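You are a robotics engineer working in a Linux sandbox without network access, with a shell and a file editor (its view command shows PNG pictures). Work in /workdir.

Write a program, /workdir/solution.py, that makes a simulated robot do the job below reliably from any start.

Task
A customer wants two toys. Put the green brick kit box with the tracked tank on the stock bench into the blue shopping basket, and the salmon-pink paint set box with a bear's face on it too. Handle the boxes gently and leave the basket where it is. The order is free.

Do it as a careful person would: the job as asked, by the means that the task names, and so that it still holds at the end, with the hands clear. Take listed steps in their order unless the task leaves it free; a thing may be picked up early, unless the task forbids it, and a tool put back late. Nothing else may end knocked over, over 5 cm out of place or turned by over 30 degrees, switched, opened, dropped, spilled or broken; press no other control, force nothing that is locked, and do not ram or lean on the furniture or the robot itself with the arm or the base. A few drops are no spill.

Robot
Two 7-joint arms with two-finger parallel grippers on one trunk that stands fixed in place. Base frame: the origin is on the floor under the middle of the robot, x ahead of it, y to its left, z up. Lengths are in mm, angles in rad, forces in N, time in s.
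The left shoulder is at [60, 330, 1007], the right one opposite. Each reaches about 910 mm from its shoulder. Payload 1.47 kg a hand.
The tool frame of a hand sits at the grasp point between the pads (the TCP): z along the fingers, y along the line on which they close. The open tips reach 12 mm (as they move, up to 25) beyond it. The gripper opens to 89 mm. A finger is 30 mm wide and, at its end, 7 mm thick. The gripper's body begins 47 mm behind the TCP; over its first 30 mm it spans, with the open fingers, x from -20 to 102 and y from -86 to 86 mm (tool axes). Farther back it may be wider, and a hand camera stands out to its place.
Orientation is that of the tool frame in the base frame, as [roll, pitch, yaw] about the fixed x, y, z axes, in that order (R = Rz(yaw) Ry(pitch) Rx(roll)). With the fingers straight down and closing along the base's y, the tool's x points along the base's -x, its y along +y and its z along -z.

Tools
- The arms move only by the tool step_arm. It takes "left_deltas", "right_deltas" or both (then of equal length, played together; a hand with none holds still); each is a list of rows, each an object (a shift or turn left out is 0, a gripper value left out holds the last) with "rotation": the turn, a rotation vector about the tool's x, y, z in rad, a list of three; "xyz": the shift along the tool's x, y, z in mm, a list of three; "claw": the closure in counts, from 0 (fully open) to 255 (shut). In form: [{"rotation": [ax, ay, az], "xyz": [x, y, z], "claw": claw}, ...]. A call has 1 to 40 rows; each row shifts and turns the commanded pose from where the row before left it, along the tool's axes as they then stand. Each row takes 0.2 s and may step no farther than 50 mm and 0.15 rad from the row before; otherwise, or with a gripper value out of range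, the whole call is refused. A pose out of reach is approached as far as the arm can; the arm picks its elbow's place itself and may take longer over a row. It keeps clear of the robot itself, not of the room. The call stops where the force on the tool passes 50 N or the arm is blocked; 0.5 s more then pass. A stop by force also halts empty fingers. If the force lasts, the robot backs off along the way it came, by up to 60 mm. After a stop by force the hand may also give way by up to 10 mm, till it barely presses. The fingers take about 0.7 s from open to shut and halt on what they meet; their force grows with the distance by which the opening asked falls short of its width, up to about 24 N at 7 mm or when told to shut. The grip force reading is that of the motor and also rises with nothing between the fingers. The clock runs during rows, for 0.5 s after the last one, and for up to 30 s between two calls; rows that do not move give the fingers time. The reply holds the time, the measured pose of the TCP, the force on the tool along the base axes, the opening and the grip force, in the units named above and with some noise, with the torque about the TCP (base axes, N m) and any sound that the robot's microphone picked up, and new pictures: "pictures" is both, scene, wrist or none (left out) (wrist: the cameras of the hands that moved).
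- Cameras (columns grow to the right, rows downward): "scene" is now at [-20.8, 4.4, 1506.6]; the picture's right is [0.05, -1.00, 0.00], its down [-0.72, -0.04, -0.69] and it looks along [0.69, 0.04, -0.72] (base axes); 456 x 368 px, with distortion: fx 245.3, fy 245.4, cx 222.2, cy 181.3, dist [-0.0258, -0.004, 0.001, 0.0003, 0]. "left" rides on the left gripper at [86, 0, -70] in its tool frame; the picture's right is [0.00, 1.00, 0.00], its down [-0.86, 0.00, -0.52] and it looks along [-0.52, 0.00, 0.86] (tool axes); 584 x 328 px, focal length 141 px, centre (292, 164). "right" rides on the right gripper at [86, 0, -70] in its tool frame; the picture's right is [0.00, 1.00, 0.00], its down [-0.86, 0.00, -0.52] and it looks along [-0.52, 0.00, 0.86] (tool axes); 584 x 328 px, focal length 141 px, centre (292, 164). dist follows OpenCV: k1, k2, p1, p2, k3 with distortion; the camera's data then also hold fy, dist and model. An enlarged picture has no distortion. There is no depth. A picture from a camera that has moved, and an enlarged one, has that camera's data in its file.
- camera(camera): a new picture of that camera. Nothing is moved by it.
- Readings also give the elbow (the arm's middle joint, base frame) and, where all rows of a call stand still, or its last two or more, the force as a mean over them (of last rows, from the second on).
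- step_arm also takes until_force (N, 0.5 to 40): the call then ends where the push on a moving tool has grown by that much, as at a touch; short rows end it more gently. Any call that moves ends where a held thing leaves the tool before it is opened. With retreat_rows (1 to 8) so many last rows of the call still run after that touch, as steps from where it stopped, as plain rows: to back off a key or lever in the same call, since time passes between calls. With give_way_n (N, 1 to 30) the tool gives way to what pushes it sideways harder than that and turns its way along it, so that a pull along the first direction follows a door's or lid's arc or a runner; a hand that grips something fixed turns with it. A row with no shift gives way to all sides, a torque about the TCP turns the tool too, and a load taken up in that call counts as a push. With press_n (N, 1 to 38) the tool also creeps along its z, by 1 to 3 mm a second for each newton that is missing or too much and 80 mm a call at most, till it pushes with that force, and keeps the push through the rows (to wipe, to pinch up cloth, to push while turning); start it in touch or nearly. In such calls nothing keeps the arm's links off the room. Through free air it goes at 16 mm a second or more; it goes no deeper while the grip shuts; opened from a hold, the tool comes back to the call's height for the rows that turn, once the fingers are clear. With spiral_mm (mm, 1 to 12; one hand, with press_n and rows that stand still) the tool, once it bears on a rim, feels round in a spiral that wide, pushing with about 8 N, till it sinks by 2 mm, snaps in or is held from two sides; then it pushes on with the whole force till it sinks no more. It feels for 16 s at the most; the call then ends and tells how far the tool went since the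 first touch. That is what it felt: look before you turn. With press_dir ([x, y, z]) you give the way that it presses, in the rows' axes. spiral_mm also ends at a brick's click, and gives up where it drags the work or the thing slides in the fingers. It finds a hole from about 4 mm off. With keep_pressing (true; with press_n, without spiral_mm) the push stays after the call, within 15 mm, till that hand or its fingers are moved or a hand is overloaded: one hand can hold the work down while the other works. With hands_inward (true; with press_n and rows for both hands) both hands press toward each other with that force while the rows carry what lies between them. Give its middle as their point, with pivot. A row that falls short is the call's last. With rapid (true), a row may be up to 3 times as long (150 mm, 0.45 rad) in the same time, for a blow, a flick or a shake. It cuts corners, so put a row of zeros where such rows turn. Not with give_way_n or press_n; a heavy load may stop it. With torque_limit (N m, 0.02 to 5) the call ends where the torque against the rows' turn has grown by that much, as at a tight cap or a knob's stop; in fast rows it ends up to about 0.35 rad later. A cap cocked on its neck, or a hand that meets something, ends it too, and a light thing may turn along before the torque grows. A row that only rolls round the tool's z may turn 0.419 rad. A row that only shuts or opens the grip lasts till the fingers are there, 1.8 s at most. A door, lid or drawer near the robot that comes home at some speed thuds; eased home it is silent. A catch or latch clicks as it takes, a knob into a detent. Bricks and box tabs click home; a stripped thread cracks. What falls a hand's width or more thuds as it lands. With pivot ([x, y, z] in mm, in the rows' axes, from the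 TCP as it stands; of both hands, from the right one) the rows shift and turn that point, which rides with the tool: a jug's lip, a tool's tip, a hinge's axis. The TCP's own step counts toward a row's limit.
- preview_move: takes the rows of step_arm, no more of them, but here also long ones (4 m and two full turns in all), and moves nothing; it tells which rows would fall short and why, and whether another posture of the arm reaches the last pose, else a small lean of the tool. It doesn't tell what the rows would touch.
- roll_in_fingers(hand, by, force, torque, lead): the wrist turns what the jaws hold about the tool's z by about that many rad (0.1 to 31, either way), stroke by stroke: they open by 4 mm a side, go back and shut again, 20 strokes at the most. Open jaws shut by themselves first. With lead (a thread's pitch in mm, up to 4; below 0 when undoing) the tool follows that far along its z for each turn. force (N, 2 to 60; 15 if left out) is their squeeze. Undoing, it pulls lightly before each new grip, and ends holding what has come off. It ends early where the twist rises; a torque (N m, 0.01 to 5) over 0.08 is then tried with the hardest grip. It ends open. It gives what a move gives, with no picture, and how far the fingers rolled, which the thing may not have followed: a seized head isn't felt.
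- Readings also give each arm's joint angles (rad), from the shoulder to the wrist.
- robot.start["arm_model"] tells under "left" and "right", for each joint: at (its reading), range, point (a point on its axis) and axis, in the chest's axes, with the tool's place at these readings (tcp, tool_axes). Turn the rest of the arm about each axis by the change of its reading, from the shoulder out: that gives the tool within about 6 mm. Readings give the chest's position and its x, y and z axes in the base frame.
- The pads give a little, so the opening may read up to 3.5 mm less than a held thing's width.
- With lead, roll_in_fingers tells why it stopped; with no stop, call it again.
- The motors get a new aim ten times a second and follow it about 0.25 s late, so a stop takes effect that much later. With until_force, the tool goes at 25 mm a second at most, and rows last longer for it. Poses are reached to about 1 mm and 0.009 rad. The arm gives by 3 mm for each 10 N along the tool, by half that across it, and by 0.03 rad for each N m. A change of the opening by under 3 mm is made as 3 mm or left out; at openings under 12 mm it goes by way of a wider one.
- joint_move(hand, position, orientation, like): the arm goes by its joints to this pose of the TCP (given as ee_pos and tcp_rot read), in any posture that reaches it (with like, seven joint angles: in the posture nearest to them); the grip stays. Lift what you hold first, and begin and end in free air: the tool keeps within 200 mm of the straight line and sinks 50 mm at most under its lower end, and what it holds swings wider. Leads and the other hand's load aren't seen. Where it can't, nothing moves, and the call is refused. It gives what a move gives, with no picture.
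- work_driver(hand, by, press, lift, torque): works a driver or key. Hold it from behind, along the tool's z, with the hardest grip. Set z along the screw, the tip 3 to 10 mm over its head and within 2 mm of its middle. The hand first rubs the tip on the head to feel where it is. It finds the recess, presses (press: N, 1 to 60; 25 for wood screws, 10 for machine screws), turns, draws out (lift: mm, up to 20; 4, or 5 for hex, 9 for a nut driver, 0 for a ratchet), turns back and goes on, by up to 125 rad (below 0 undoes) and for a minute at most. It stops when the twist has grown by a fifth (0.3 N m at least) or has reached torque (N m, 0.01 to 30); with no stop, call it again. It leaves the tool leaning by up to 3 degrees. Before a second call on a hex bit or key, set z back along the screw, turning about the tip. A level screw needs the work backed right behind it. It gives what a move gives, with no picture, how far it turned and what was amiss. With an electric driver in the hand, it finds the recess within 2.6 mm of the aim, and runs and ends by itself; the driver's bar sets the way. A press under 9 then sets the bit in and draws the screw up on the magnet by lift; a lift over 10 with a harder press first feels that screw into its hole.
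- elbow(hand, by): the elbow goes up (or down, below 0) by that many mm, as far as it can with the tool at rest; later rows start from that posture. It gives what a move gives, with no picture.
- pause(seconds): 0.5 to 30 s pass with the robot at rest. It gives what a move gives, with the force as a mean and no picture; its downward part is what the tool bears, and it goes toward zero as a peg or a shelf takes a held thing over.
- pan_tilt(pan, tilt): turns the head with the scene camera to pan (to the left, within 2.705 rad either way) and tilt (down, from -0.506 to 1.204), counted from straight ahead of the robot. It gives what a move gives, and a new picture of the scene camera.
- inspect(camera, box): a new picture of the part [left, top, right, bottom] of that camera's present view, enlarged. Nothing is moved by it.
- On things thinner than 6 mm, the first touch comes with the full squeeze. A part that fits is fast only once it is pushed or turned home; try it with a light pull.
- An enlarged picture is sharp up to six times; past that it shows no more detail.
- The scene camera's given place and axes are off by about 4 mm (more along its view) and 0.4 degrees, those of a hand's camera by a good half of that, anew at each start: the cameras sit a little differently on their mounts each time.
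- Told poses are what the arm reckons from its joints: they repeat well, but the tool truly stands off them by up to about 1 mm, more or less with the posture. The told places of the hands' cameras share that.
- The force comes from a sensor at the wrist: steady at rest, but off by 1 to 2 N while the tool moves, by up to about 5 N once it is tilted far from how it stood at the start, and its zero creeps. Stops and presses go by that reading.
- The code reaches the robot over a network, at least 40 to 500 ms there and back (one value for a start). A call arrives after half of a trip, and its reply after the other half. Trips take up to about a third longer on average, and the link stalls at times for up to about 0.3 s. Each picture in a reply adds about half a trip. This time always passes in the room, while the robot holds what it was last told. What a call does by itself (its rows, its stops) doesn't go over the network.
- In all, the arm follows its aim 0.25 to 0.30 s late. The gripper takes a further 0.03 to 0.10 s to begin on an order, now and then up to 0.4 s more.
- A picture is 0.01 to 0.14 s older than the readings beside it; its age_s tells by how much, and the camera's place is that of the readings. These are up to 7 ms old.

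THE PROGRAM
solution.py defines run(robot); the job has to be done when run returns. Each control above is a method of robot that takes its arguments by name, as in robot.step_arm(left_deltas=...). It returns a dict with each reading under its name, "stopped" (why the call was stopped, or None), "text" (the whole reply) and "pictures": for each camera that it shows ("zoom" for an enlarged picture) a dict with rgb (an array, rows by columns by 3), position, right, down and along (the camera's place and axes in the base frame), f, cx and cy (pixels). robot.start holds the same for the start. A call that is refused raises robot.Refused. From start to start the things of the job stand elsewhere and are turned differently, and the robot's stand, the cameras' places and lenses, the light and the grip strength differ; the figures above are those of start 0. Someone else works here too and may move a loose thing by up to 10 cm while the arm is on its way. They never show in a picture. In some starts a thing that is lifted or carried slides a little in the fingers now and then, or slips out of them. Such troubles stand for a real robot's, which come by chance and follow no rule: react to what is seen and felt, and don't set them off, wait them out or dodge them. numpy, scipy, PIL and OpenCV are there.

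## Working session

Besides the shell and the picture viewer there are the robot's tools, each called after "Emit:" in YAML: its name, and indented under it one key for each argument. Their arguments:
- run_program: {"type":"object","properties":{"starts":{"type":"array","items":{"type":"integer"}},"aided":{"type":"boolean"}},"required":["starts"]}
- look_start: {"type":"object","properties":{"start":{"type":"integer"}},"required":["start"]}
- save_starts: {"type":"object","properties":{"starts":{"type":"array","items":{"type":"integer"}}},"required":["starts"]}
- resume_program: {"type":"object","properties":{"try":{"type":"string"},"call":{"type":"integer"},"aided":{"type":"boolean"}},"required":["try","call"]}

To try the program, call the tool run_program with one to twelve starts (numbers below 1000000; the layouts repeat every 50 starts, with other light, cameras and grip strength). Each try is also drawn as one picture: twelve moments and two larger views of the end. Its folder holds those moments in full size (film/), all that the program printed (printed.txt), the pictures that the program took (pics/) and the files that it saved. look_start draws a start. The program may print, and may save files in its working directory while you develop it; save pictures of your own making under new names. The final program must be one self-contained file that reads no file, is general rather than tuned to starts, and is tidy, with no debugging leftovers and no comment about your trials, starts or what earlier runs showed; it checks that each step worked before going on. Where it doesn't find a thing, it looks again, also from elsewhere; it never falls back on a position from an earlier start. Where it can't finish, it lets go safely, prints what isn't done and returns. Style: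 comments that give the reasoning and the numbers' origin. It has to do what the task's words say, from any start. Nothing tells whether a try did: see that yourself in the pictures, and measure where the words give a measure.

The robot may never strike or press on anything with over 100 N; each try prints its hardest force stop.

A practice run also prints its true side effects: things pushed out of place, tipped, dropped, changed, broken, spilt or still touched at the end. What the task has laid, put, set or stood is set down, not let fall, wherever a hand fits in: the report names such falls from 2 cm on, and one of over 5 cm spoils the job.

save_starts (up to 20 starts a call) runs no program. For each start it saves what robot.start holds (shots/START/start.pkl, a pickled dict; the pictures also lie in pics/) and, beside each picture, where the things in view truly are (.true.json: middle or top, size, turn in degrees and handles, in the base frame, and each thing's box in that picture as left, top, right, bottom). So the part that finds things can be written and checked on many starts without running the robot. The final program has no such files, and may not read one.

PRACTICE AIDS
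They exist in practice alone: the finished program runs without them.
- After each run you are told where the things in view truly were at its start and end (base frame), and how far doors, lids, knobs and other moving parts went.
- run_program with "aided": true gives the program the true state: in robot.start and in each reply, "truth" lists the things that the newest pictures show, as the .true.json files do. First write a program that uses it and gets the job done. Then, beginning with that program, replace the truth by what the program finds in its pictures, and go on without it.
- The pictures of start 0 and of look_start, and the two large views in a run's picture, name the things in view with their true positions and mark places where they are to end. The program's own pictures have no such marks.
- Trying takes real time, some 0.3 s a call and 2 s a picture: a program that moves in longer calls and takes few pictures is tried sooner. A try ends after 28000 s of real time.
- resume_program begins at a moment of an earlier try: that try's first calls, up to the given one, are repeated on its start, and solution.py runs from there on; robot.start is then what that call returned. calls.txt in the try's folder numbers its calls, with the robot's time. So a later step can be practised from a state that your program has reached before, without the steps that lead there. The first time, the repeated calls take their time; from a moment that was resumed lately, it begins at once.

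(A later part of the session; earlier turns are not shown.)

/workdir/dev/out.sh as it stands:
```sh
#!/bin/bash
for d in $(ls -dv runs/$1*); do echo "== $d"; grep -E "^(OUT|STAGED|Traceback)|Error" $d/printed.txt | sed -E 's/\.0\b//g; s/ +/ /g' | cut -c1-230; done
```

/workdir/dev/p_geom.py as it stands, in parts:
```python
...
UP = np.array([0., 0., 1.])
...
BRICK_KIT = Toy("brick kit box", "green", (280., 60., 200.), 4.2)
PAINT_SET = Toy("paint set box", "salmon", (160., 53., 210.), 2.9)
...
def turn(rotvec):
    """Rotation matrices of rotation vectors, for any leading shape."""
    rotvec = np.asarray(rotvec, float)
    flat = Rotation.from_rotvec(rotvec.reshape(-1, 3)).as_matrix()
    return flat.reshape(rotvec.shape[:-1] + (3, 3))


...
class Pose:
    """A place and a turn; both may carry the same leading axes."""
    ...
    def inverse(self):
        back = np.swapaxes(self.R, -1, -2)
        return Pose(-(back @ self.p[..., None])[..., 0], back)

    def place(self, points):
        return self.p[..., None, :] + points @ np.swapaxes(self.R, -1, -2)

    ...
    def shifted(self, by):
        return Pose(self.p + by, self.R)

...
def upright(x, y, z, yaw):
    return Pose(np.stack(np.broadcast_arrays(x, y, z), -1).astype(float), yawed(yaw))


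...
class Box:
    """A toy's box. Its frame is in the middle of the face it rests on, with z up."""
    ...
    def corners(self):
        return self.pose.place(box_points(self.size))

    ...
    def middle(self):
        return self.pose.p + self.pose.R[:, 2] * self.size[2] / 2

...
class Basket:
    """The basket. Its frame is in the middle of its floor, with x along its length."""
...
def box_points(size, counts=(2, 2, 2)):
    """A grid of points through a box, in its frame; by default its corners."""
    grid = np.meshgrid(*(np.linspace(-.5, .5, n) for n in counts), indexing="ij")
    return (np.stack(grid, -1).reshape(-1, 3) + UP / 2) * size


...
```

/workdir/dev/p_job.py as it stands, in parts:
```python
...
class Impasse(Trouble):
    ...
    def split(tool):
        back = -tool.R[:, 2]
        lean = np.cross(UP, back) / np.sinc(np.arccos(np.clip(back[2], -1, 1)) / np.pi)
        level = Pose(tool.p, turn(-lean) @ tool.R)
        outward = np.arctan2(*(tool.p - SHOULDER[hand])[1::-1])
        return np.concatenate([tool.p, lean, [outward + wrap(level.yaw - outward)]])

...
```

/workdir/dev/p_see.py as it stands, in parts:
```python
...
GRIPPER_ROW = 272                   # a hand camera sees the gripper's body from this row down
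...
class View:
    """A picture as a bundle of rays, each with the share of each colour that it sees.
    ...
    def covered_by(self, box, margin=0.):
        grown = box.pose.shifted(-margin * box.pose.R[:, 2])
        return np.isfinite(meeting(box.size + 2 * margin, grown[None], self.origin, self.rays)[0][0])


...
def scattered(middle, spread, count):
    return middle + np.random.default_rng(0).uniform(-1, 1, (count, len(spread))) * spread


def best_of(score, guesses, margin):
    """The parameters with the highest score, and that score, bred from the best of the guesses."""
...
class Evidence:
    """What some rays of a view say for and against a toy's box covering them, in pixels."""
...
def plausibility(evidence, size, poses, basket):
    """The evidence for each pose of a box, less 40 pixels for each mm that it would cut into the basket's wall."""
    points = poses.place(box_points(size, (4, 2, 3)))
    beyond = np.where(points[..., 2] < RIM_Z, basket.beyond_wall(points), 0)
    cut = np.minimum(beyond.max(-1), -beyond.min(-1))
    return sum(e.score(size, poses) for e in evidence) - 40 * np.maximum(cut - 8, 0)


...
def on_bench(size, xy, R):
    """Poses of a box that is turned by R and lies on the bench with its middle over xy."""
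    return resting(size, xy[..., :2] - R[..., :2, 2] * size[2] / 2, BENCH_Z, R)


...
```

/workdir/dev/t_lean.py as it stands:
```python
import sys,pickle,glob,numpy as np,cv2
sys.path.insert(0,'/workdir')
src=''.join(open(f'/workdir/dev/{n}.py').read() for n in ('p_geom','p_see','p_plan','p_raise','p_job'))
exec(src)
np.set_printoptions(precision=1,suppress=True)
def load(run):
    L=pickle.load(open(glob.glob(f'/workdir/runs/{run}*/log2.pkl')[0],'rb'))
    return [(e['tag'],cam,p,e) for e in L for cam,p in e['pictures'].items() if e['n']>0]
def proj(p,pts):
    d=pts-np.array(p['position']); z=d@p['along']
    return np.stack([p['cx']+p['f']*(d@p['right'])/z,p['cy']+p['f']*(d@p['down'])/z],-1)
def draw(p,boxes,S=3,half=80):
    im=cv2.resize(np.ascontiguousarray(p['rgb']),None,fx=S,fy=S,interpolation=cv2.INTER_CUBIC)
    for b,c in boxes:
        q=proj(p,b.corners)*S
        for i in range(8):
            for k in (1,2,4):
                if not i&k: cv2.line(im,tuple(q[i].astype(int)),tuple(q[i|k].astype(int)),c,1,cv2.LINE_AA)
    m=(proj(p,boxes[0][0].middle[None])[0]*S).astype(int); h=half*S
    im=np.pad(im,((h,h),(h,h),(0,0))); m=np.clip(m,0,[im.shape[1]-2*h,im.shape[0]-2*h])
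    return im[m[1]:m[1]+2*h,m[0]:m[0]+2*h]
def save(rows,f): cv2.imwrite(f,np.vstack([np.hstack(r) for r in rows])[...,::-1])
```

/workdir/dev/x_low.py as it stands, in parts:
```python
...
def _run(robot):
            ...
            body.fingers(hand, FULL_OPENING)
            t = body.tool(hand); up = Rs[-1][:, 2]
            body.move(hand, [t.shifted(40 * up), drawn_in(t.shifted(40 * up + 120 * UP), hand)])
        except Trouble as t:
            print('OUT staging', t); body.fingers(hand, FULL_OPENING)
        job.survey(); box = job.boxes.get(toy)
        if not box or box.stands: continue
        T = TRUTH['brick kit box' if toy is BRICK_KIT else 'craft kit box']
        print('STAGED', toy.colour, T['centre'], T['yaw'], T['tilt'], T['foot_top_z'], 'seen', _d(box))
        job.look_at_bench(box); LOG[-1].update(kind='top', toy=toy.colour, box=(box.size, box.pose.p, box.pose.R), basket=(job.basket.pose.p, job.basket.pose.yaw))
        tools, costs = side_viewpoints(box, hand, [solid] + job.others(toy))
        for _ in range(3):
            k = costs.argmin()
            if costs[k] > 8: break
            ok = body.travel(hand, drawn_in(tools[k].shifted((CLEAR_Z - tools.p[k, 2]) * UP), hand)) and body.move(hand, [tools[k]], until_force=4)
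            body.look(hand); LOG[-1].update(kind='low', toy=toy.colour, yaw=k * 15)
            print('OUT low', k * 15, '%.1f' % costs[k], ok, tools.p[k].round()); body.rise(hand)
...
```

Emit:
run_program:
  starts: [1022,1024,1029,1030,1031,1033,1038,1040,1041,1044]
  aided: true

```text
start 1022: the program ran to its end; ended at 119 s after 25 calls; force stops 0; side effects: none; picture: runs/071_start1022/film.png
truly, at the start (base frame, mm): brick kit box middle [681.0, -223.0, 900.0], turned -7.0 degrees; shopping basket middle [650.0, 0.0, 908.0], turned 0.0 degrees; craft kit box middle [848.0, 262.0, 905.0], turned 68.0 degrees; left basket handle middle [484.0, 0.0, 1021.0], turned to -0.0 degrees (shut 0.0, open 97.0)
truly, at the end (base frame, mm): brick kit box middle [681.0, -223.0, 900.0], turned -7.0 degrees; shopping basket middle [650.0, 0.0, 908.0], turned 0.0 degrees; craft kit box middle [848.0, 272.0, 905.0], turned 60.0 degrees
truly, parts that move: left basket handle turns from 0 (shut) to 97 (open) degrees: -0 at the start, -0 to -0 on the way, -0 at the end; right basket handle turns from 0 (shut) to 97 (open) degrees: -0 at the start, -0 to -0 on the way, -0 at the end; top bench drawer unit drawer slides from 0 (shut) to 475 (open) mm: 0 at the start, 0 to 0 on the way, 0 at the end

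start 1024: the program ran to its end; ended at 287 s after 70 calls; force stops 0; side effects: kit tank on the floor; picture: runs/071_start1024/film.png
truly, at the start (base frame, mm): brick kit box middle [467.0, -378.0, 900.0], turned 158.0 degrees; shopping basket middle [836.0, -31.0, 908.0], turned -174.0 degrees; craft kit box middle [567.0, 251.0, 905.0], turned -31.0 degrees; right basket handle middle [671.0, -47.0, 1021.0], turned to -0.0 degrees (shut 0.0, open 97.0)
truly, at the end (base frame, mm): brick kit box middle [-149.0, -347.0, 30.0], turned -36.0 degrees; shopping basket middle [836.0, -31.0, 908.0], turned -174.0 degrees; craft kit box middle [655.0, 396.0, 826.0], turned -36.0 degrees
truly, parts that move: right basket handle turns from 0 (shut) to 97 (open) degrees: -0 at the start, -0 to -0 on the way, -0 at the end; left basket handle turns from 0 (shut) to 97 (open) degrees: -0 at the start, -0 to -0 on the way, -0 at the end; top bench drawer unit drawer slides from 0 (shut) to 475 (open) mm: 0 at the start, 0 to 0 on the way, 0 at the end; second bench drawer unit drawer slides from 0 (shut) to 475 (open) mm: 0 at the start, 0 to 0 on the way, 0 at the end

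start 1029: the program ran to its end; ended at 281 s after 71 calls; force stops 0; side effects: none; picture: runs/071_start1029/film.png
truly, at the start (base frame, mm): brick kit box middle [423.0, -291.0, 900.0], turned 10.0 degrees; shopping basket middle [644.0, 26.0, 908.0], turned -3.0 degrees; craft kit box middle [531.0, 328.0, 905.0], turned -112.0 degrees; left basket handle middle [478.0, 35.0, 1021.0], turned to -0.0 degrees (shut 0.0, open 97.0)
truly, at the end (base frame, mm): brick kit box middle [466.0, -424.0, 863.0], turned 12.0 degrees; shopping basket middle [644.0, 26.0, 908.0], turned -3.0 degrees; craft kit box middle [412.0, 434.0, 826.0], turned -128.0 degrees
truly, parts that move: left basket handle turns from 0 (shut) to 97 (open) degrees: -0 at the start, -0 to -0 on the way, -0 at the end; right basket handle turns from 0 (shut) to 97 (open) degrees: -0 at the start, -0 to -0 on the way, -0 at the end; top bench drawer unit drawer slides from 0 (shut) to 475 (open) mm: 0 at the start, 0 to 0 on the way, 0 at the end; second bench drawer unit drawer slides from 0 (shut) to 475 (open) mm: 0 at the start, 0 to 0 on the way, 0 at the end

start 1030: the program ran to its end; ended at 262 s after 67 calls; force stops 0; side effects: none; picture: runs/071_start1030/film.png
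truly, at the start (base frame, mm): brick kit box middle [722.0, -310.0, 900.0], turned -12.0 degrees; shopping basket middle [643.0, -15.0, 908.0], turned 173.0 degrees; craft kit box middle [576.0, 268.0, 905.0], turned 82.0 degrees; right basket handle middle [478.0, 5.0, 1021.0], turned to -0.0 degrees (shut 0.0, open 97.0)
truly, at the end (base frame, mm): brick kit box middle [607.0, -437.0, 831.0], turned -11.0 degrees; shopping basket middle [643.0, -17.0, 908.0], turned 173.0 degrees; craft kit box middle [560.0, 252.0, 826.0], turned 42.0 degrees
truly, parts that move: right basket handle turns from 0 (shut) to 97 (open) degrees: -0 at the start, -0 to -0 on the way, -0 at the end; left basket handle turns from 0 (shut) to 97 (open) degrees: -0 at the start, -0 to -0 on the way, -0 at the end; top bench drawer unit drawer slides from 0 (shut) to 475 (open) mm: 0 at the start, 0 to 0 on the way, 0 at the end; second bench drawer unit drawer slides from 0 (shut) to 475 (open) mm: 0 at the start, 0 to 0 on the way, 0 at the end

start 1031: the program ran to its end; ended at 261 s after 53 calls; force stops 0; side effects: craft pink on the floor; craft pink was dropped, not set down; craft kit box was let fall 84 cm into its place; picture: runs/071_start1031/film.png
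truly, at the start (base frame, mm): brick kit box middle [596.0, -319.0, 900.0], turned -126.0 degrees; shopping basket middle [706.0, -8.0, 908.0], turned 1.0 degrees; craft kit box middle [741.0, 325.0, 905.0], turned -159.0 degrees; left basket handle middle [540.0, -10.0, 1021.0], turned to -0.0 degrees (shut 0.0, open 97.0)
truly, at the end (base frame, mm): brick kit box middle [595.0, -321.0, 900.0], turned -125.0 degrees; shopping basket middle [706.0, -8.0, 908.0], turned 1.0 degrees; craft kit box middle [354.0, 673.0, 26.0], turned -81.0 degrees
truly, parts that move: left basket handle turns from 0 (shut) to 97 (open) degrees: -0 at the start, -0 to -0 on the way, -0 at the end; right basket handle turns from 0 (shut) to 97 (open) degrees: -0 at the start, -0 to -0 on the way, -0 at the end; top bench drawer unit drawer slides from 0 (shut) to 475 (open) mm: 0 at the start, 0 to 0 on the way, 0 at the end

start 1033: the program ran to its end; ended at 251 s after 63 calls; force stops 0; side effects: none; picture: runs/071_start1033/film.png
truly, at the start (base frame, mm): brick kit box middle [824.0, -322.0, 900.0], turned 149.0 degrees; shopping basket middle [650.0, -50.0, 908.0], turned 0.0 degrees; craft kit box middle [736.0, 321.0, 905.0], turned 143.0 degrees; left basket handle middle [484.0, -50.0, 1021.0], turned to -0.0 degrees (shut 0.0, open 97.0)
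truly, at the end (base frame, mm): brick kit box middle [693.0, -470.0, 864.0], turned 169.0 degrees; shopping basket middle [650.0, -50.0, 908.0], turned 0.0 degrees; craft kit box middle [593.0, 236.0, 826.0], turned 150.0 degrees
truly, parts that move: left basket handle turns from 0 (shut) to 97 (open) degrees: -0 at the start, -0 to -0 on the way, -0 at the end; right basket handle turns from 0 (shut) to 97 (open) degrees: -0 at the start, -0 to -0 on the way, -0 at the end; top bench drawer unit drawer slides from 0 (shut) to 475 (open) mm: 0 at the start, 0 to 0 on the way, 0 at the end; second bench drawer unit drawer slides from 0 (shut) to 475 (open) mm: 0 at the start, 0 to 0 on the way, 0 at the end

start 1038: the program ran to its end; ended at 281 s after 75 calls; force stops 0; side effects: none; picture: runs/071_start1038/film.png
truly, at the start (base frame, mm): brick kit box middle [631.0, -358.0, 900.0], turned 154.0 degrees; shopping basket middle [700.0, -100.0, 908.0], turned 0.0 degrees; craft kit box middle [892.0, 207.0, 905.0], turned -168.0 degrees; left basket handle middle [534.0, -100.0, 1021.0], turned to -0.0 degrees (shut 0.0, open 97.0)
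truly, at the end (base frame, mm): brick kit box middle [486.0, -520.0, 855.0], turned 163.0 degrees; shopping basket middle [700.0, -100.0, 908.0], turned 0.0 degrees; craft kit box middle [770.0, 379.0, 826.0], turned 179.0 degrees
truly, parts that move: left basket handle turns from 0 (shut) to 97 (open) degrees: -0 at the start, -0 to -0 on the way, -0 at the end; right basket handle turns from 0 (shut) to 97 (open) degrees: -0 at the start, -0 to -0 on the way, -0 at the end; top bench drawer unit drawer slides from 0 (shut) to 475 (open) mm: 0 at the start, 0 to 0 on the way, 0 at the end; second bench drawer unit drawer slides from 0 (shut) to 475 (open) mm: 0 at the start, 0 to 0 on the way, 0 at the end

start 1040: the program ran to its end; ended at 285 s after 75 calls; force stops 0; side effects: none; picture: runs/071_start1040/film.png
truly, at the start (base frame, mm): brick kit box middle [577.0, -337.0, 900.0], turned 2.0 degrees; shopping basket middle [556.0, 48.0, 908.0], turned 160.0 degrees; craft kit box middle [597.0, 394.0, 905.0], turned 135.0 degrees; right basket handle middle [399.0, 103.0, 1021.0], turned to -0.0 degrees (shut 0.0, open 97.0); sticky hand toy middle [455.0, -470.0, 814.0], turned -90.0 degrees
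truly, at the end (base frame, mm): brick kit box middle [575.0, -425.0, 864.0], turned 10.0 degrees; shopping basket middle [555.0, 45.0, 908.0], turned 161.0 degrees; craft kit box middle [430.0, 346.0, 826.0], turned 125.0 degrees
truly, parts that move: right basket handle turns from 0 (shut) to 97 (open) degrees: -0 at the start, -0 to -0 on the way, -0 at the end; left basket handle turns from 0 (shut) to 97 (open) degrees: -0 at the start, -0 to -0 on the way, -0 at the end; scanner power switch turns from 8 (shut) to -8 (open) degrees: -8 at the start, -8 to -8 on the way, -8 at the end; top bench drawer unit drawer slides from 0 (shut) to 475 (open) mm: 0 at the start, 0 to 0 on the way, 0 at the end

start 1041: the program ran to its end; ended at 208 s after 55 calls; force stops 0; side effects: none; picture: runs/071_start1041/film.png
truly, at the start (base frame, mm): brick kit box middle [538.0, -329.0, 900.0], turned 151.0 degrees; shopping basket middle [658.0, 29.0, 908.0], turned 173.0 degrees; craft kit box middle [528.0, 328.0, 905.0], turned 124.0 degrees; right basket handle middle [493.0, 48.0, 1021.0], turned to -0.0 degrees (shut 0.0, open 97.0)
truly, at the end (base frame, mm): brick kit box middle [539.0, -328.0, 900.0], turned 151.0 degrees; shopping basket middle [658.0, 29.0, 908.0], turned 173.0 degrees; craft kit box middle [439.0, 293.0, 905.0], turned 151.0 degrees
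truly, parts that move: right basket handle turns from 0 (shut) to 97 (open) degrees: -0 at the start, -0 to -0 on the way, -0 at the end; left basket handle turns from 0 (shut) to 97 (open) degrees: -0 at the start, -0 to -0 on the way, -0 at the end; top bench drawer unit drawer slides from 0 (shut) to 475 (open) mm: 0 at the start, 0 to 0 on the way, 0 at the end

start 1044: the program ran to its end; ended at 261 s after 67 calls; force stops 0; side effects: none; picture: runs/071_start1044/film.png
truly, at the start (base frame, mm): brick kit box middle [715.0, -256.0, 900.0], turned 6.0 degrees; shopping basket middle [726.0, 12.0, 908.0], turned -173.0 degrees; craft kit box middle [578.0, 342.0, 905.0], turned 64.0 degrees; right basket handle middle [561.0, -7.0, 1021.0], turned to -0.0 degrees (shut 0.0, open 97.0)
truly, at the end (base frame, mm): brick kit box middle [648.0, -395.0, 861.0], turned 18.0 degrees; shopping basket middle [726.0, 10.0, 908.0], turned -173.0 degrees; craft kit box middle [641.0, 257.0, 826.0], turned 41.0 degrees
truly, parts that move: right basket handle turns from 0 (shut) to 97 (open) degrees: -0 at the start, -0 to -0 on the way, -0 at the end; left basket handle turns from 0 (shut) to 97 (open) degrees: -0 at the start, -0 to -0 on the way, -0 at the end; top bench drawer unit drawer slides from 0 (shut) to 475 (open) mm: 0 at the start, 0 to 0 on the way, 0 at the end; second bench drawer unit drawer slides from 0 (shut) to 475 (open) mm: 0 at the start, 0 to 0 on the way, 0 at the end
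```

```bash
cd /workdir && dev/out.sh 071 | sed -E 's/OUT low ([0-9]+) ([0-9.]+) (True|False).*/  \1:\2:\3/' | tr '\n' ' ' | sed 's/== runs.071_/\n/g; s/:True//g; s/STAGED/\n  /g'
```

```text
start1022 OUT no staging OUT staging the paint set box didn't come up 
start1024 
   salmon [655, 396, 826] -36 90 [800, 853] seen [655.8 395.3 826.5] yaw -36.2 tilt 90 h210   330:0.1   45:0.1   285:2.5 
start1029 
   green [466, -424, 863] 12 70 [800, 927] seen [ 462.1 -419.7 870.4] yaw 11.6 tilt 64 h200   300:0.3   30:0.4 
   salmon [412, 434, 826] -128 90 [800, 853] seen [411.6 433.2 826.5] yaw 50.9 tilt 90 h210   315:0.4   60:3.4 
start1030 
   green [607, -437, 831] -11 90 [800, 861] seen [ 604.7 -453.7 830. ] yaw -9.9 tilt 90 h200   30:0.2 
   salmon [560, 252, 826] 42 90 [800, 853] seen [559. 250.6 826.5] yaw 41.7 tilt 90 h210   300:0.3   30:5.1 
start1031 OUT staging the brick kit box didn't come up 
start1033 
   green [693, -470, 864] 169 72 [800, 929] seen [ 689.2 -469.2 866.2] yaw -11.6 tilt 67 h200   30:0.2 
   salmon [593, 236, 826] 150 90 [800, 853] seen [590.1 233.7 826.5] yaw -30.2 tilt 90 h210   300:0.3 
start1038 
   green [486, -520, 855] 163 80 [800, 909] seen [ 481.9 -516.3 858. ] yaw -18.6 tilt 73 h200   30:0.4   300:3.7 
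   salmon [770, 379, 826] 179 90 [800, 853] seen [772.8 378.3 826.5] yaw -2 tilt 90 h210   345:0.1   30:0.1   300:0.3 
start1040 
   green [575, -425, 864] 10 70 [800, 928] seen [ 578.8 -429.8 863.8] yaw 9 tilt 69 h200   30:0.2   75:2.4   315:5 
   salmon [430, 346, 826] 125 90 [800, 853] seen [426.9 345.8 826.5] yaw -54.4 tilt 90 h210   300:0.4   45:4.2 
start1041 OUT staging the brick kit box slipped out 
   salmon [439, 293, 905] 151 28 [800, 1010] seen [438. 293.5 903.8] yaw -28.8 tilt 31 h210   45:0.3   300:0.4 
start1044 
   green [648, -395, 861] 18 77 [800, 923] seen [ 645.8 -388.1 861.1] yaw 19.3 tilt 71 h200   45:0.3   315:0.6 
   salmon [641, 257, 826] 41 90 [800, 853] seen [642.6 256.9 826.5] yaw 41.8 tilt 90 h210   315:0.2 
```

```bash
cd /workdir && cat > dev/t_low.py <<'E'
exec(open('/workdir/dev/t_lean.py').read())
from multiprocessing import Pool
def samples(pat):
    for f in sorted(glob.glob(f'/workdir/runs/{pat}*/log2.pkl')):
        L=pickle.load(open(f,'rb')); wood={c:View(p).wood for c,p in L[0]['pictures'].items()}; top=None
        for e in L:
            if e.get('kind')=='top': top=e
            if e.get('kind')=='low':
                yield f.split('/')[3][-4:],wood,top,e
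def setup(a):
    name,wood,top,e=a
    toy=BRICK_KIT if top['toy']=='green' else PAINT_SET
    box=Box(toy,top['box'][0],Pose(*top['box'][1:])); basket=Basket(upright(*top['basket'][0],top['basket'][1]))
    views=[View(p,wood[c]) for x in (top,e) for c,p in x['pictures'].items()]
    T=top['truth']['brick kit box' if toy is BRICK_KIT else 'craft kit box']
    return name,box,basket,views,T,e['yaw']
def work(a):
    name,box,basket,views,T,yaw=setup(a)
    b=fit(views,box,basket)
    z=b.corners[:,2]
    return name,box.toy.colour,yaw,b.middle-T['centre'],z.max()-T['foot_top_z'][1],z.min()-800,T['foot_top_z'][1]-800,np.degrees(np.arccos(abs(b.pose.R[2,1])))
def report(pat='071',verbose=True):
    R=Pool(2).map(work,list(samples(pat)),1)
    if verbose:
        for r in R: print('%s %-6s %3d'%r[:3],r[3].round(),'top err %.0f  low %.0f  (true top %.0f) slope %.0f'%r[4:])
    for c in ('green','salmon'):
        E=np.array([[*r[3],r[4]] for r in R if r[1]==c]); print(c,'mean',E.mean(0),'rms',np.sqrt((E**2).mean(0)),'max',np.abs(E).max(0))
E
cat > /tmp/a.py <<'E'
exec(open('/workdir/dev/t_low.py').read())
def fit(views,box,basket):
    evidence=[Evidence(v,box.toy,basket,v.covered_by(box,45)) for v in views]
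    def poses(x):
        return on_bench(box.size,box.middle[:2]+x[:,:2],turn(x[:,3:])@box.pose.R).shifted(np.maximum(x[:,2:3],0)*UP)
    spread=np.array([20,20,20,.2,.2,.1])
    x,_=best_of(lambda x: plausibility(evidence,box.size,poses(x),basket),scattered(0,spread,1500),spread/2)
    return replace(box,pose=poses(x[None])[0])
report()
E
export OMP_NUM_THREADS=1; time python3 /tmp/a.py
```

```text
1024 salmon 330 [ 0. -0.  3.] top err 5  low 0  (true top 53) slope 1
1024 salmon  45 [-0.  1.  4.] top err 8  low 0  (true top 53) slope 2
1024 salmon 285 [-1.  0.  3.] top err 5  low 0  (true top 53) slope 1
1029 green  300 [ 0. -6. 12.] top err 1  low 22  (true top 127) slope 14
1029 green   30 [1. 2. 0.] top err -1  low 1  (true top 127) slope 20
1029 salmon 315 [ 0. -2.  3.] top err 6  low 0  (true top 53) slope 2
1029 salmon  60 [-0.  0.  5.] top err 9  low 0  (true top 53) slope 2
1030 green   30 [-15. -46.  10.] top err 22  low 0  (true top 61) slope 4
1030 salmon 300 [0. 4. 3.] top err 5  low 1  (true top 53) slope 1
1030 salmon  30 [-2.  1.  3.] top err 5  low 0  (true top 53) slope 1
1033 green   30 [ 1.  2. -2.] top err -5  low 0  (true top 129) slope 17
1033 salmon 300 [-3.  0.  1.] top err 0  low 0  (true top 53) slope 0
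1038 green   30 [ 0. -1.  4.] top err 2  low 6  (true top 109) slope 10
1038 green  300 [-1.  2.  5.] top err 10  low 0  (true top 109) slope 14
1038 salmon 345 [-3.  1.  3.] top err 4  low 0  (true top 53) slope 1
1038 salmon  30 [-4. -3.  5.] top err 9  low 0  (true top 53) slope 2
1038 salmon 300 [-4.  1.  1.] top err 0  low 0  (true top 53) slope 0
1040 green   30 [ 4. -8.  1.] top err 3  low 0  (true top 128) slope 18
1040 green   75 [ 3. -1.  3.] top err 2  low 4  (true top 128) slope 19
1040 green  315 [ 4. -4. 21.] top err 39  low 4  (true top 128) slope 23
1040 salmon 300 [-3.  3.  1.] top err 1  low 0  (true top 53) slope 0
1040 salmon  45 [-2. -3.  2.] top err 3  low 0  (true top 53) slope 1
1041 salmon  45 [-0.  1.  4.] top err 4  low 4  (true top 210) slope 61
1041 salmon 300 [0. 1. 1.] top err 3  low 0  (true top 210) slope 61
1044 green   45 [  2. -11.   1.] top err -6  low 7  (true top 123) slope 9
1044 green  315 [ 2.  1. -0.] top err -1  low 0  (true top 123) slope 12
1044 salmon 315 [ 2. -2.  1.] top err 2  low 0  (true top 53) slope 1
green mean [ 0.1 -6.3  5.1  6. ] rms [ 5.2 14.7  8.3 14. ] max [15.5 46.1 21.2 38.7]
salmon mean [-1.3  0.2  2.8  4.4] rms [2.2 1.8 3.1 5.1] max [4.1 3.9 5.2 9.5]
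real	0m23.908s
user	0m34.043s
sys	0m1.759s
```

```bash
cd /workdir && cat >> /tmp/a.py <<'E'
rows=[]
for a in samples('071'):
    if (a[0],a[3]['yaw'],a[2]['toy']) in (('1030',30,'green'),('1040',315,'green'),('1029',300,'green')):
        name,box,basket,views,T,yaw=setup(a); b=fit(views,box,basket)
        row=[]
        for v,x in zip(views,a[2:]):
            p=list(x['pictures'].values())[0]; c=v.colours; sh=p['rgb'].shape[:2]
            own=c['green']; behind=c['wood']+c['blue']; rest=np.clip(1-own-behind-c['white']-c['dark'],0,1)
            s=(own+.4*c['white']+.2*rest-behind-.5*c['floor']).reshape(sh)
            im=np.dstack([np.clip(-s,0,1),np.clip(s,0,1),c['white'].reshape(sh)*.6])*255
            S,h=(2,80) if x is a[2] else (1,160)
            row+=[draw(p,[(b,(255,0,255))],S,h),draw(dict(p,rgb=im.astype(np.uint8)),[(b,(255,255,255))],S,h)]
        rows.append(row)
save(rows,'/tmp/m1.png')
E
sed -i 's/^report()$//' /tmp/a.py; export OMP_NUM_THREADS=1; python3 /tmp/a.py
```

```text
(no output)
```

View /tmp/m1.png

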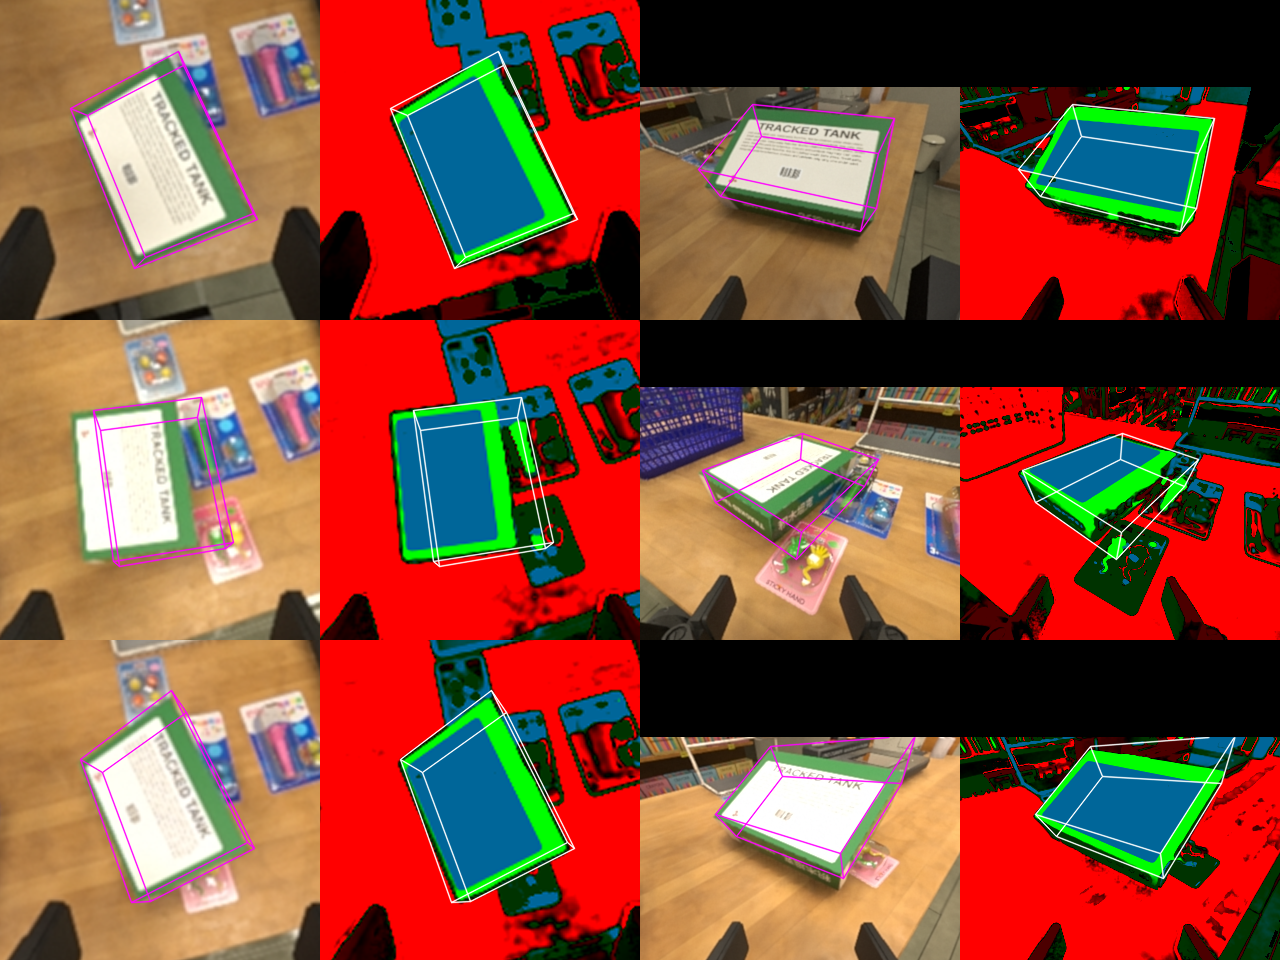

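```bash
cd /workdir && cat > /tmp/a.py <<'E'
exec(open('/workdir/dev/t_low.py').read())
from scipy.ndimage import map_coordinates
_init=View.__init__
def init(s,p,wood=None):
    _init(s,p,wood); s.picture=p
View.__init__=init
class Edges:
    def __init__(s,view):
        p=view.picture; s.origin=view.origin
        s.axes=np.array([p['right'],p['down'],p['along']]).T; s.f=p['f']; s.c=np.array([p['cx'],p['cy']])-.5
        log=cv2.GaussianBlur(np.log(p['rgb'].astype(np.float32)+OFF),(0,0),SIG)
        gy,gx=np.gradient(log,axis=(0,1))
        s.t=np.dstack([(gx*gx).sum(-1),(gx*gy).sum(-1),(gy*gy).sum(-1)]); s.t[GRIPPER_ROW:]=0
    def score(s,size,poses):
        c=box_points(size); ends=np.array([(i,i|k) for i in range(8) for k in (1,2,4) if not i&k])
        q=(poses.place(c)-s.origin)@s.axes; q=s.c+s.f*q[...,:2]/np.maximum(q[...,2:],1)
        a,b=q[:,ends[:,0]],q[:,ends[:,1]]
        eye=poses.inverse().place(s.origin[None])-UP*size/2
        mid=c[ends].mean(1)-UP*size/2
        vis=((eye-mid)*mid>0).any(-1)
        pts=a[:,:,None]+(b-a)[:,:,None]*np.linspace(.04,.96,16)[:,None]
        xx,xy,yy=(map_coordinates(s.t[...,k],[pts[...,1],pts[...,0]],order=1) for k in range(3))
        L=np.linalg.norm(b-a,axis=-1); tx,ty=np.moveaxis((b-a)/L[...,None],-1,0)[...,None]
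        along=np.sqrt(np.maximum(xx*tx*tx+2*xy*tx*ty+yy*ty*ty,0)); across=np.sqrt(np.maximum(xx+yy-along**2,0))
        return (np.tanh(np.maximum(across-K*along,0)/SAT).mean(-1)*L*vis).sum(1)
def fit(views,box,basket):
    evidence=[Evidence(v,box.toy,basket,v.covered_by(box,45)) for v in views]
    edges=[Edges(v) for v in views]
    def poses(x):
        return on_bench(box.size,box.middle[:2]+x[:,:2],turn(x[:,3:])@box.pose.R).shifted(np.maximum(x[:,2:3],0)*UP)
    spread=np.array([20,20,20,.2,.2,.1])
    sc=lambda x: plausibility(evidence,box.size,poses(x),basket)+W*sum(e.score(box.size,poses(x)) for e in edges)
    x,_=best_of(sc,scattered(0,spread,1500),spread/2)
    return replace(box,pose=poses(x[None])[0])
OFF=15
for W,SIG,K,SAT in ((4,1.2,2,.1),(10,1.2,2,.1),(10,2,2,.07),(10,1.2,4,.05)):
    print(W,SIG,K,SAT); report(verbose=False)
E
export OMP_NUM_THREADS=1; time python3 /tmp/a.py
```

```text
4 1.2 2 0.1
green mean [ 1.8 -0.6  0.9  1.2] rms [3.9 3.2 2.9 5.8] max [10.5  7.8  8.1 16.3]
salmon mean [-1.2  0.4  2.1  3.1] rms [2.8 2.5 2.8 4.8] max [ 9.1  7.7  8.  14.9]
10 1.2 2 0.1
green mean [ 1.1  1.  -0.2 -0.7] rms [2.6 2.3 1.7 3.8] max [5.9 5.1 2.6 6.2]
salmon mean [-0.6 -0.2  1.5  1.8] rms [1.7 1.7 2.2 2.8] max [3.6 2.9 7.1 7.5]
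10 2 2 0.07
green mean [ 1.6  0.3  0.2 -0. ] rms [4.5 3.2 1.8 3.9] max [13.   7.5  2.8  6.6]
salmon mean [-0.6 -0.1  1.7  2.4] rms [1.8 1.9 2.1 3. ] max [3.7 3.6 4.7 6.1]
10 1.2 4 0.05
green mean [ 0.7  1.1 -0.  -0.7] rms [2.4 2.4 2.  4. ] max [4.  5.1 2.7 6.1]
salmon mean [-0.5 -0.1  1.1  1.4] rms [1.6 1.7 1.4 2. ] max [3.8 3.1 3.1 5.2]
real	2m4.712s
user	3m8.758s
sys	0m5.295s
```

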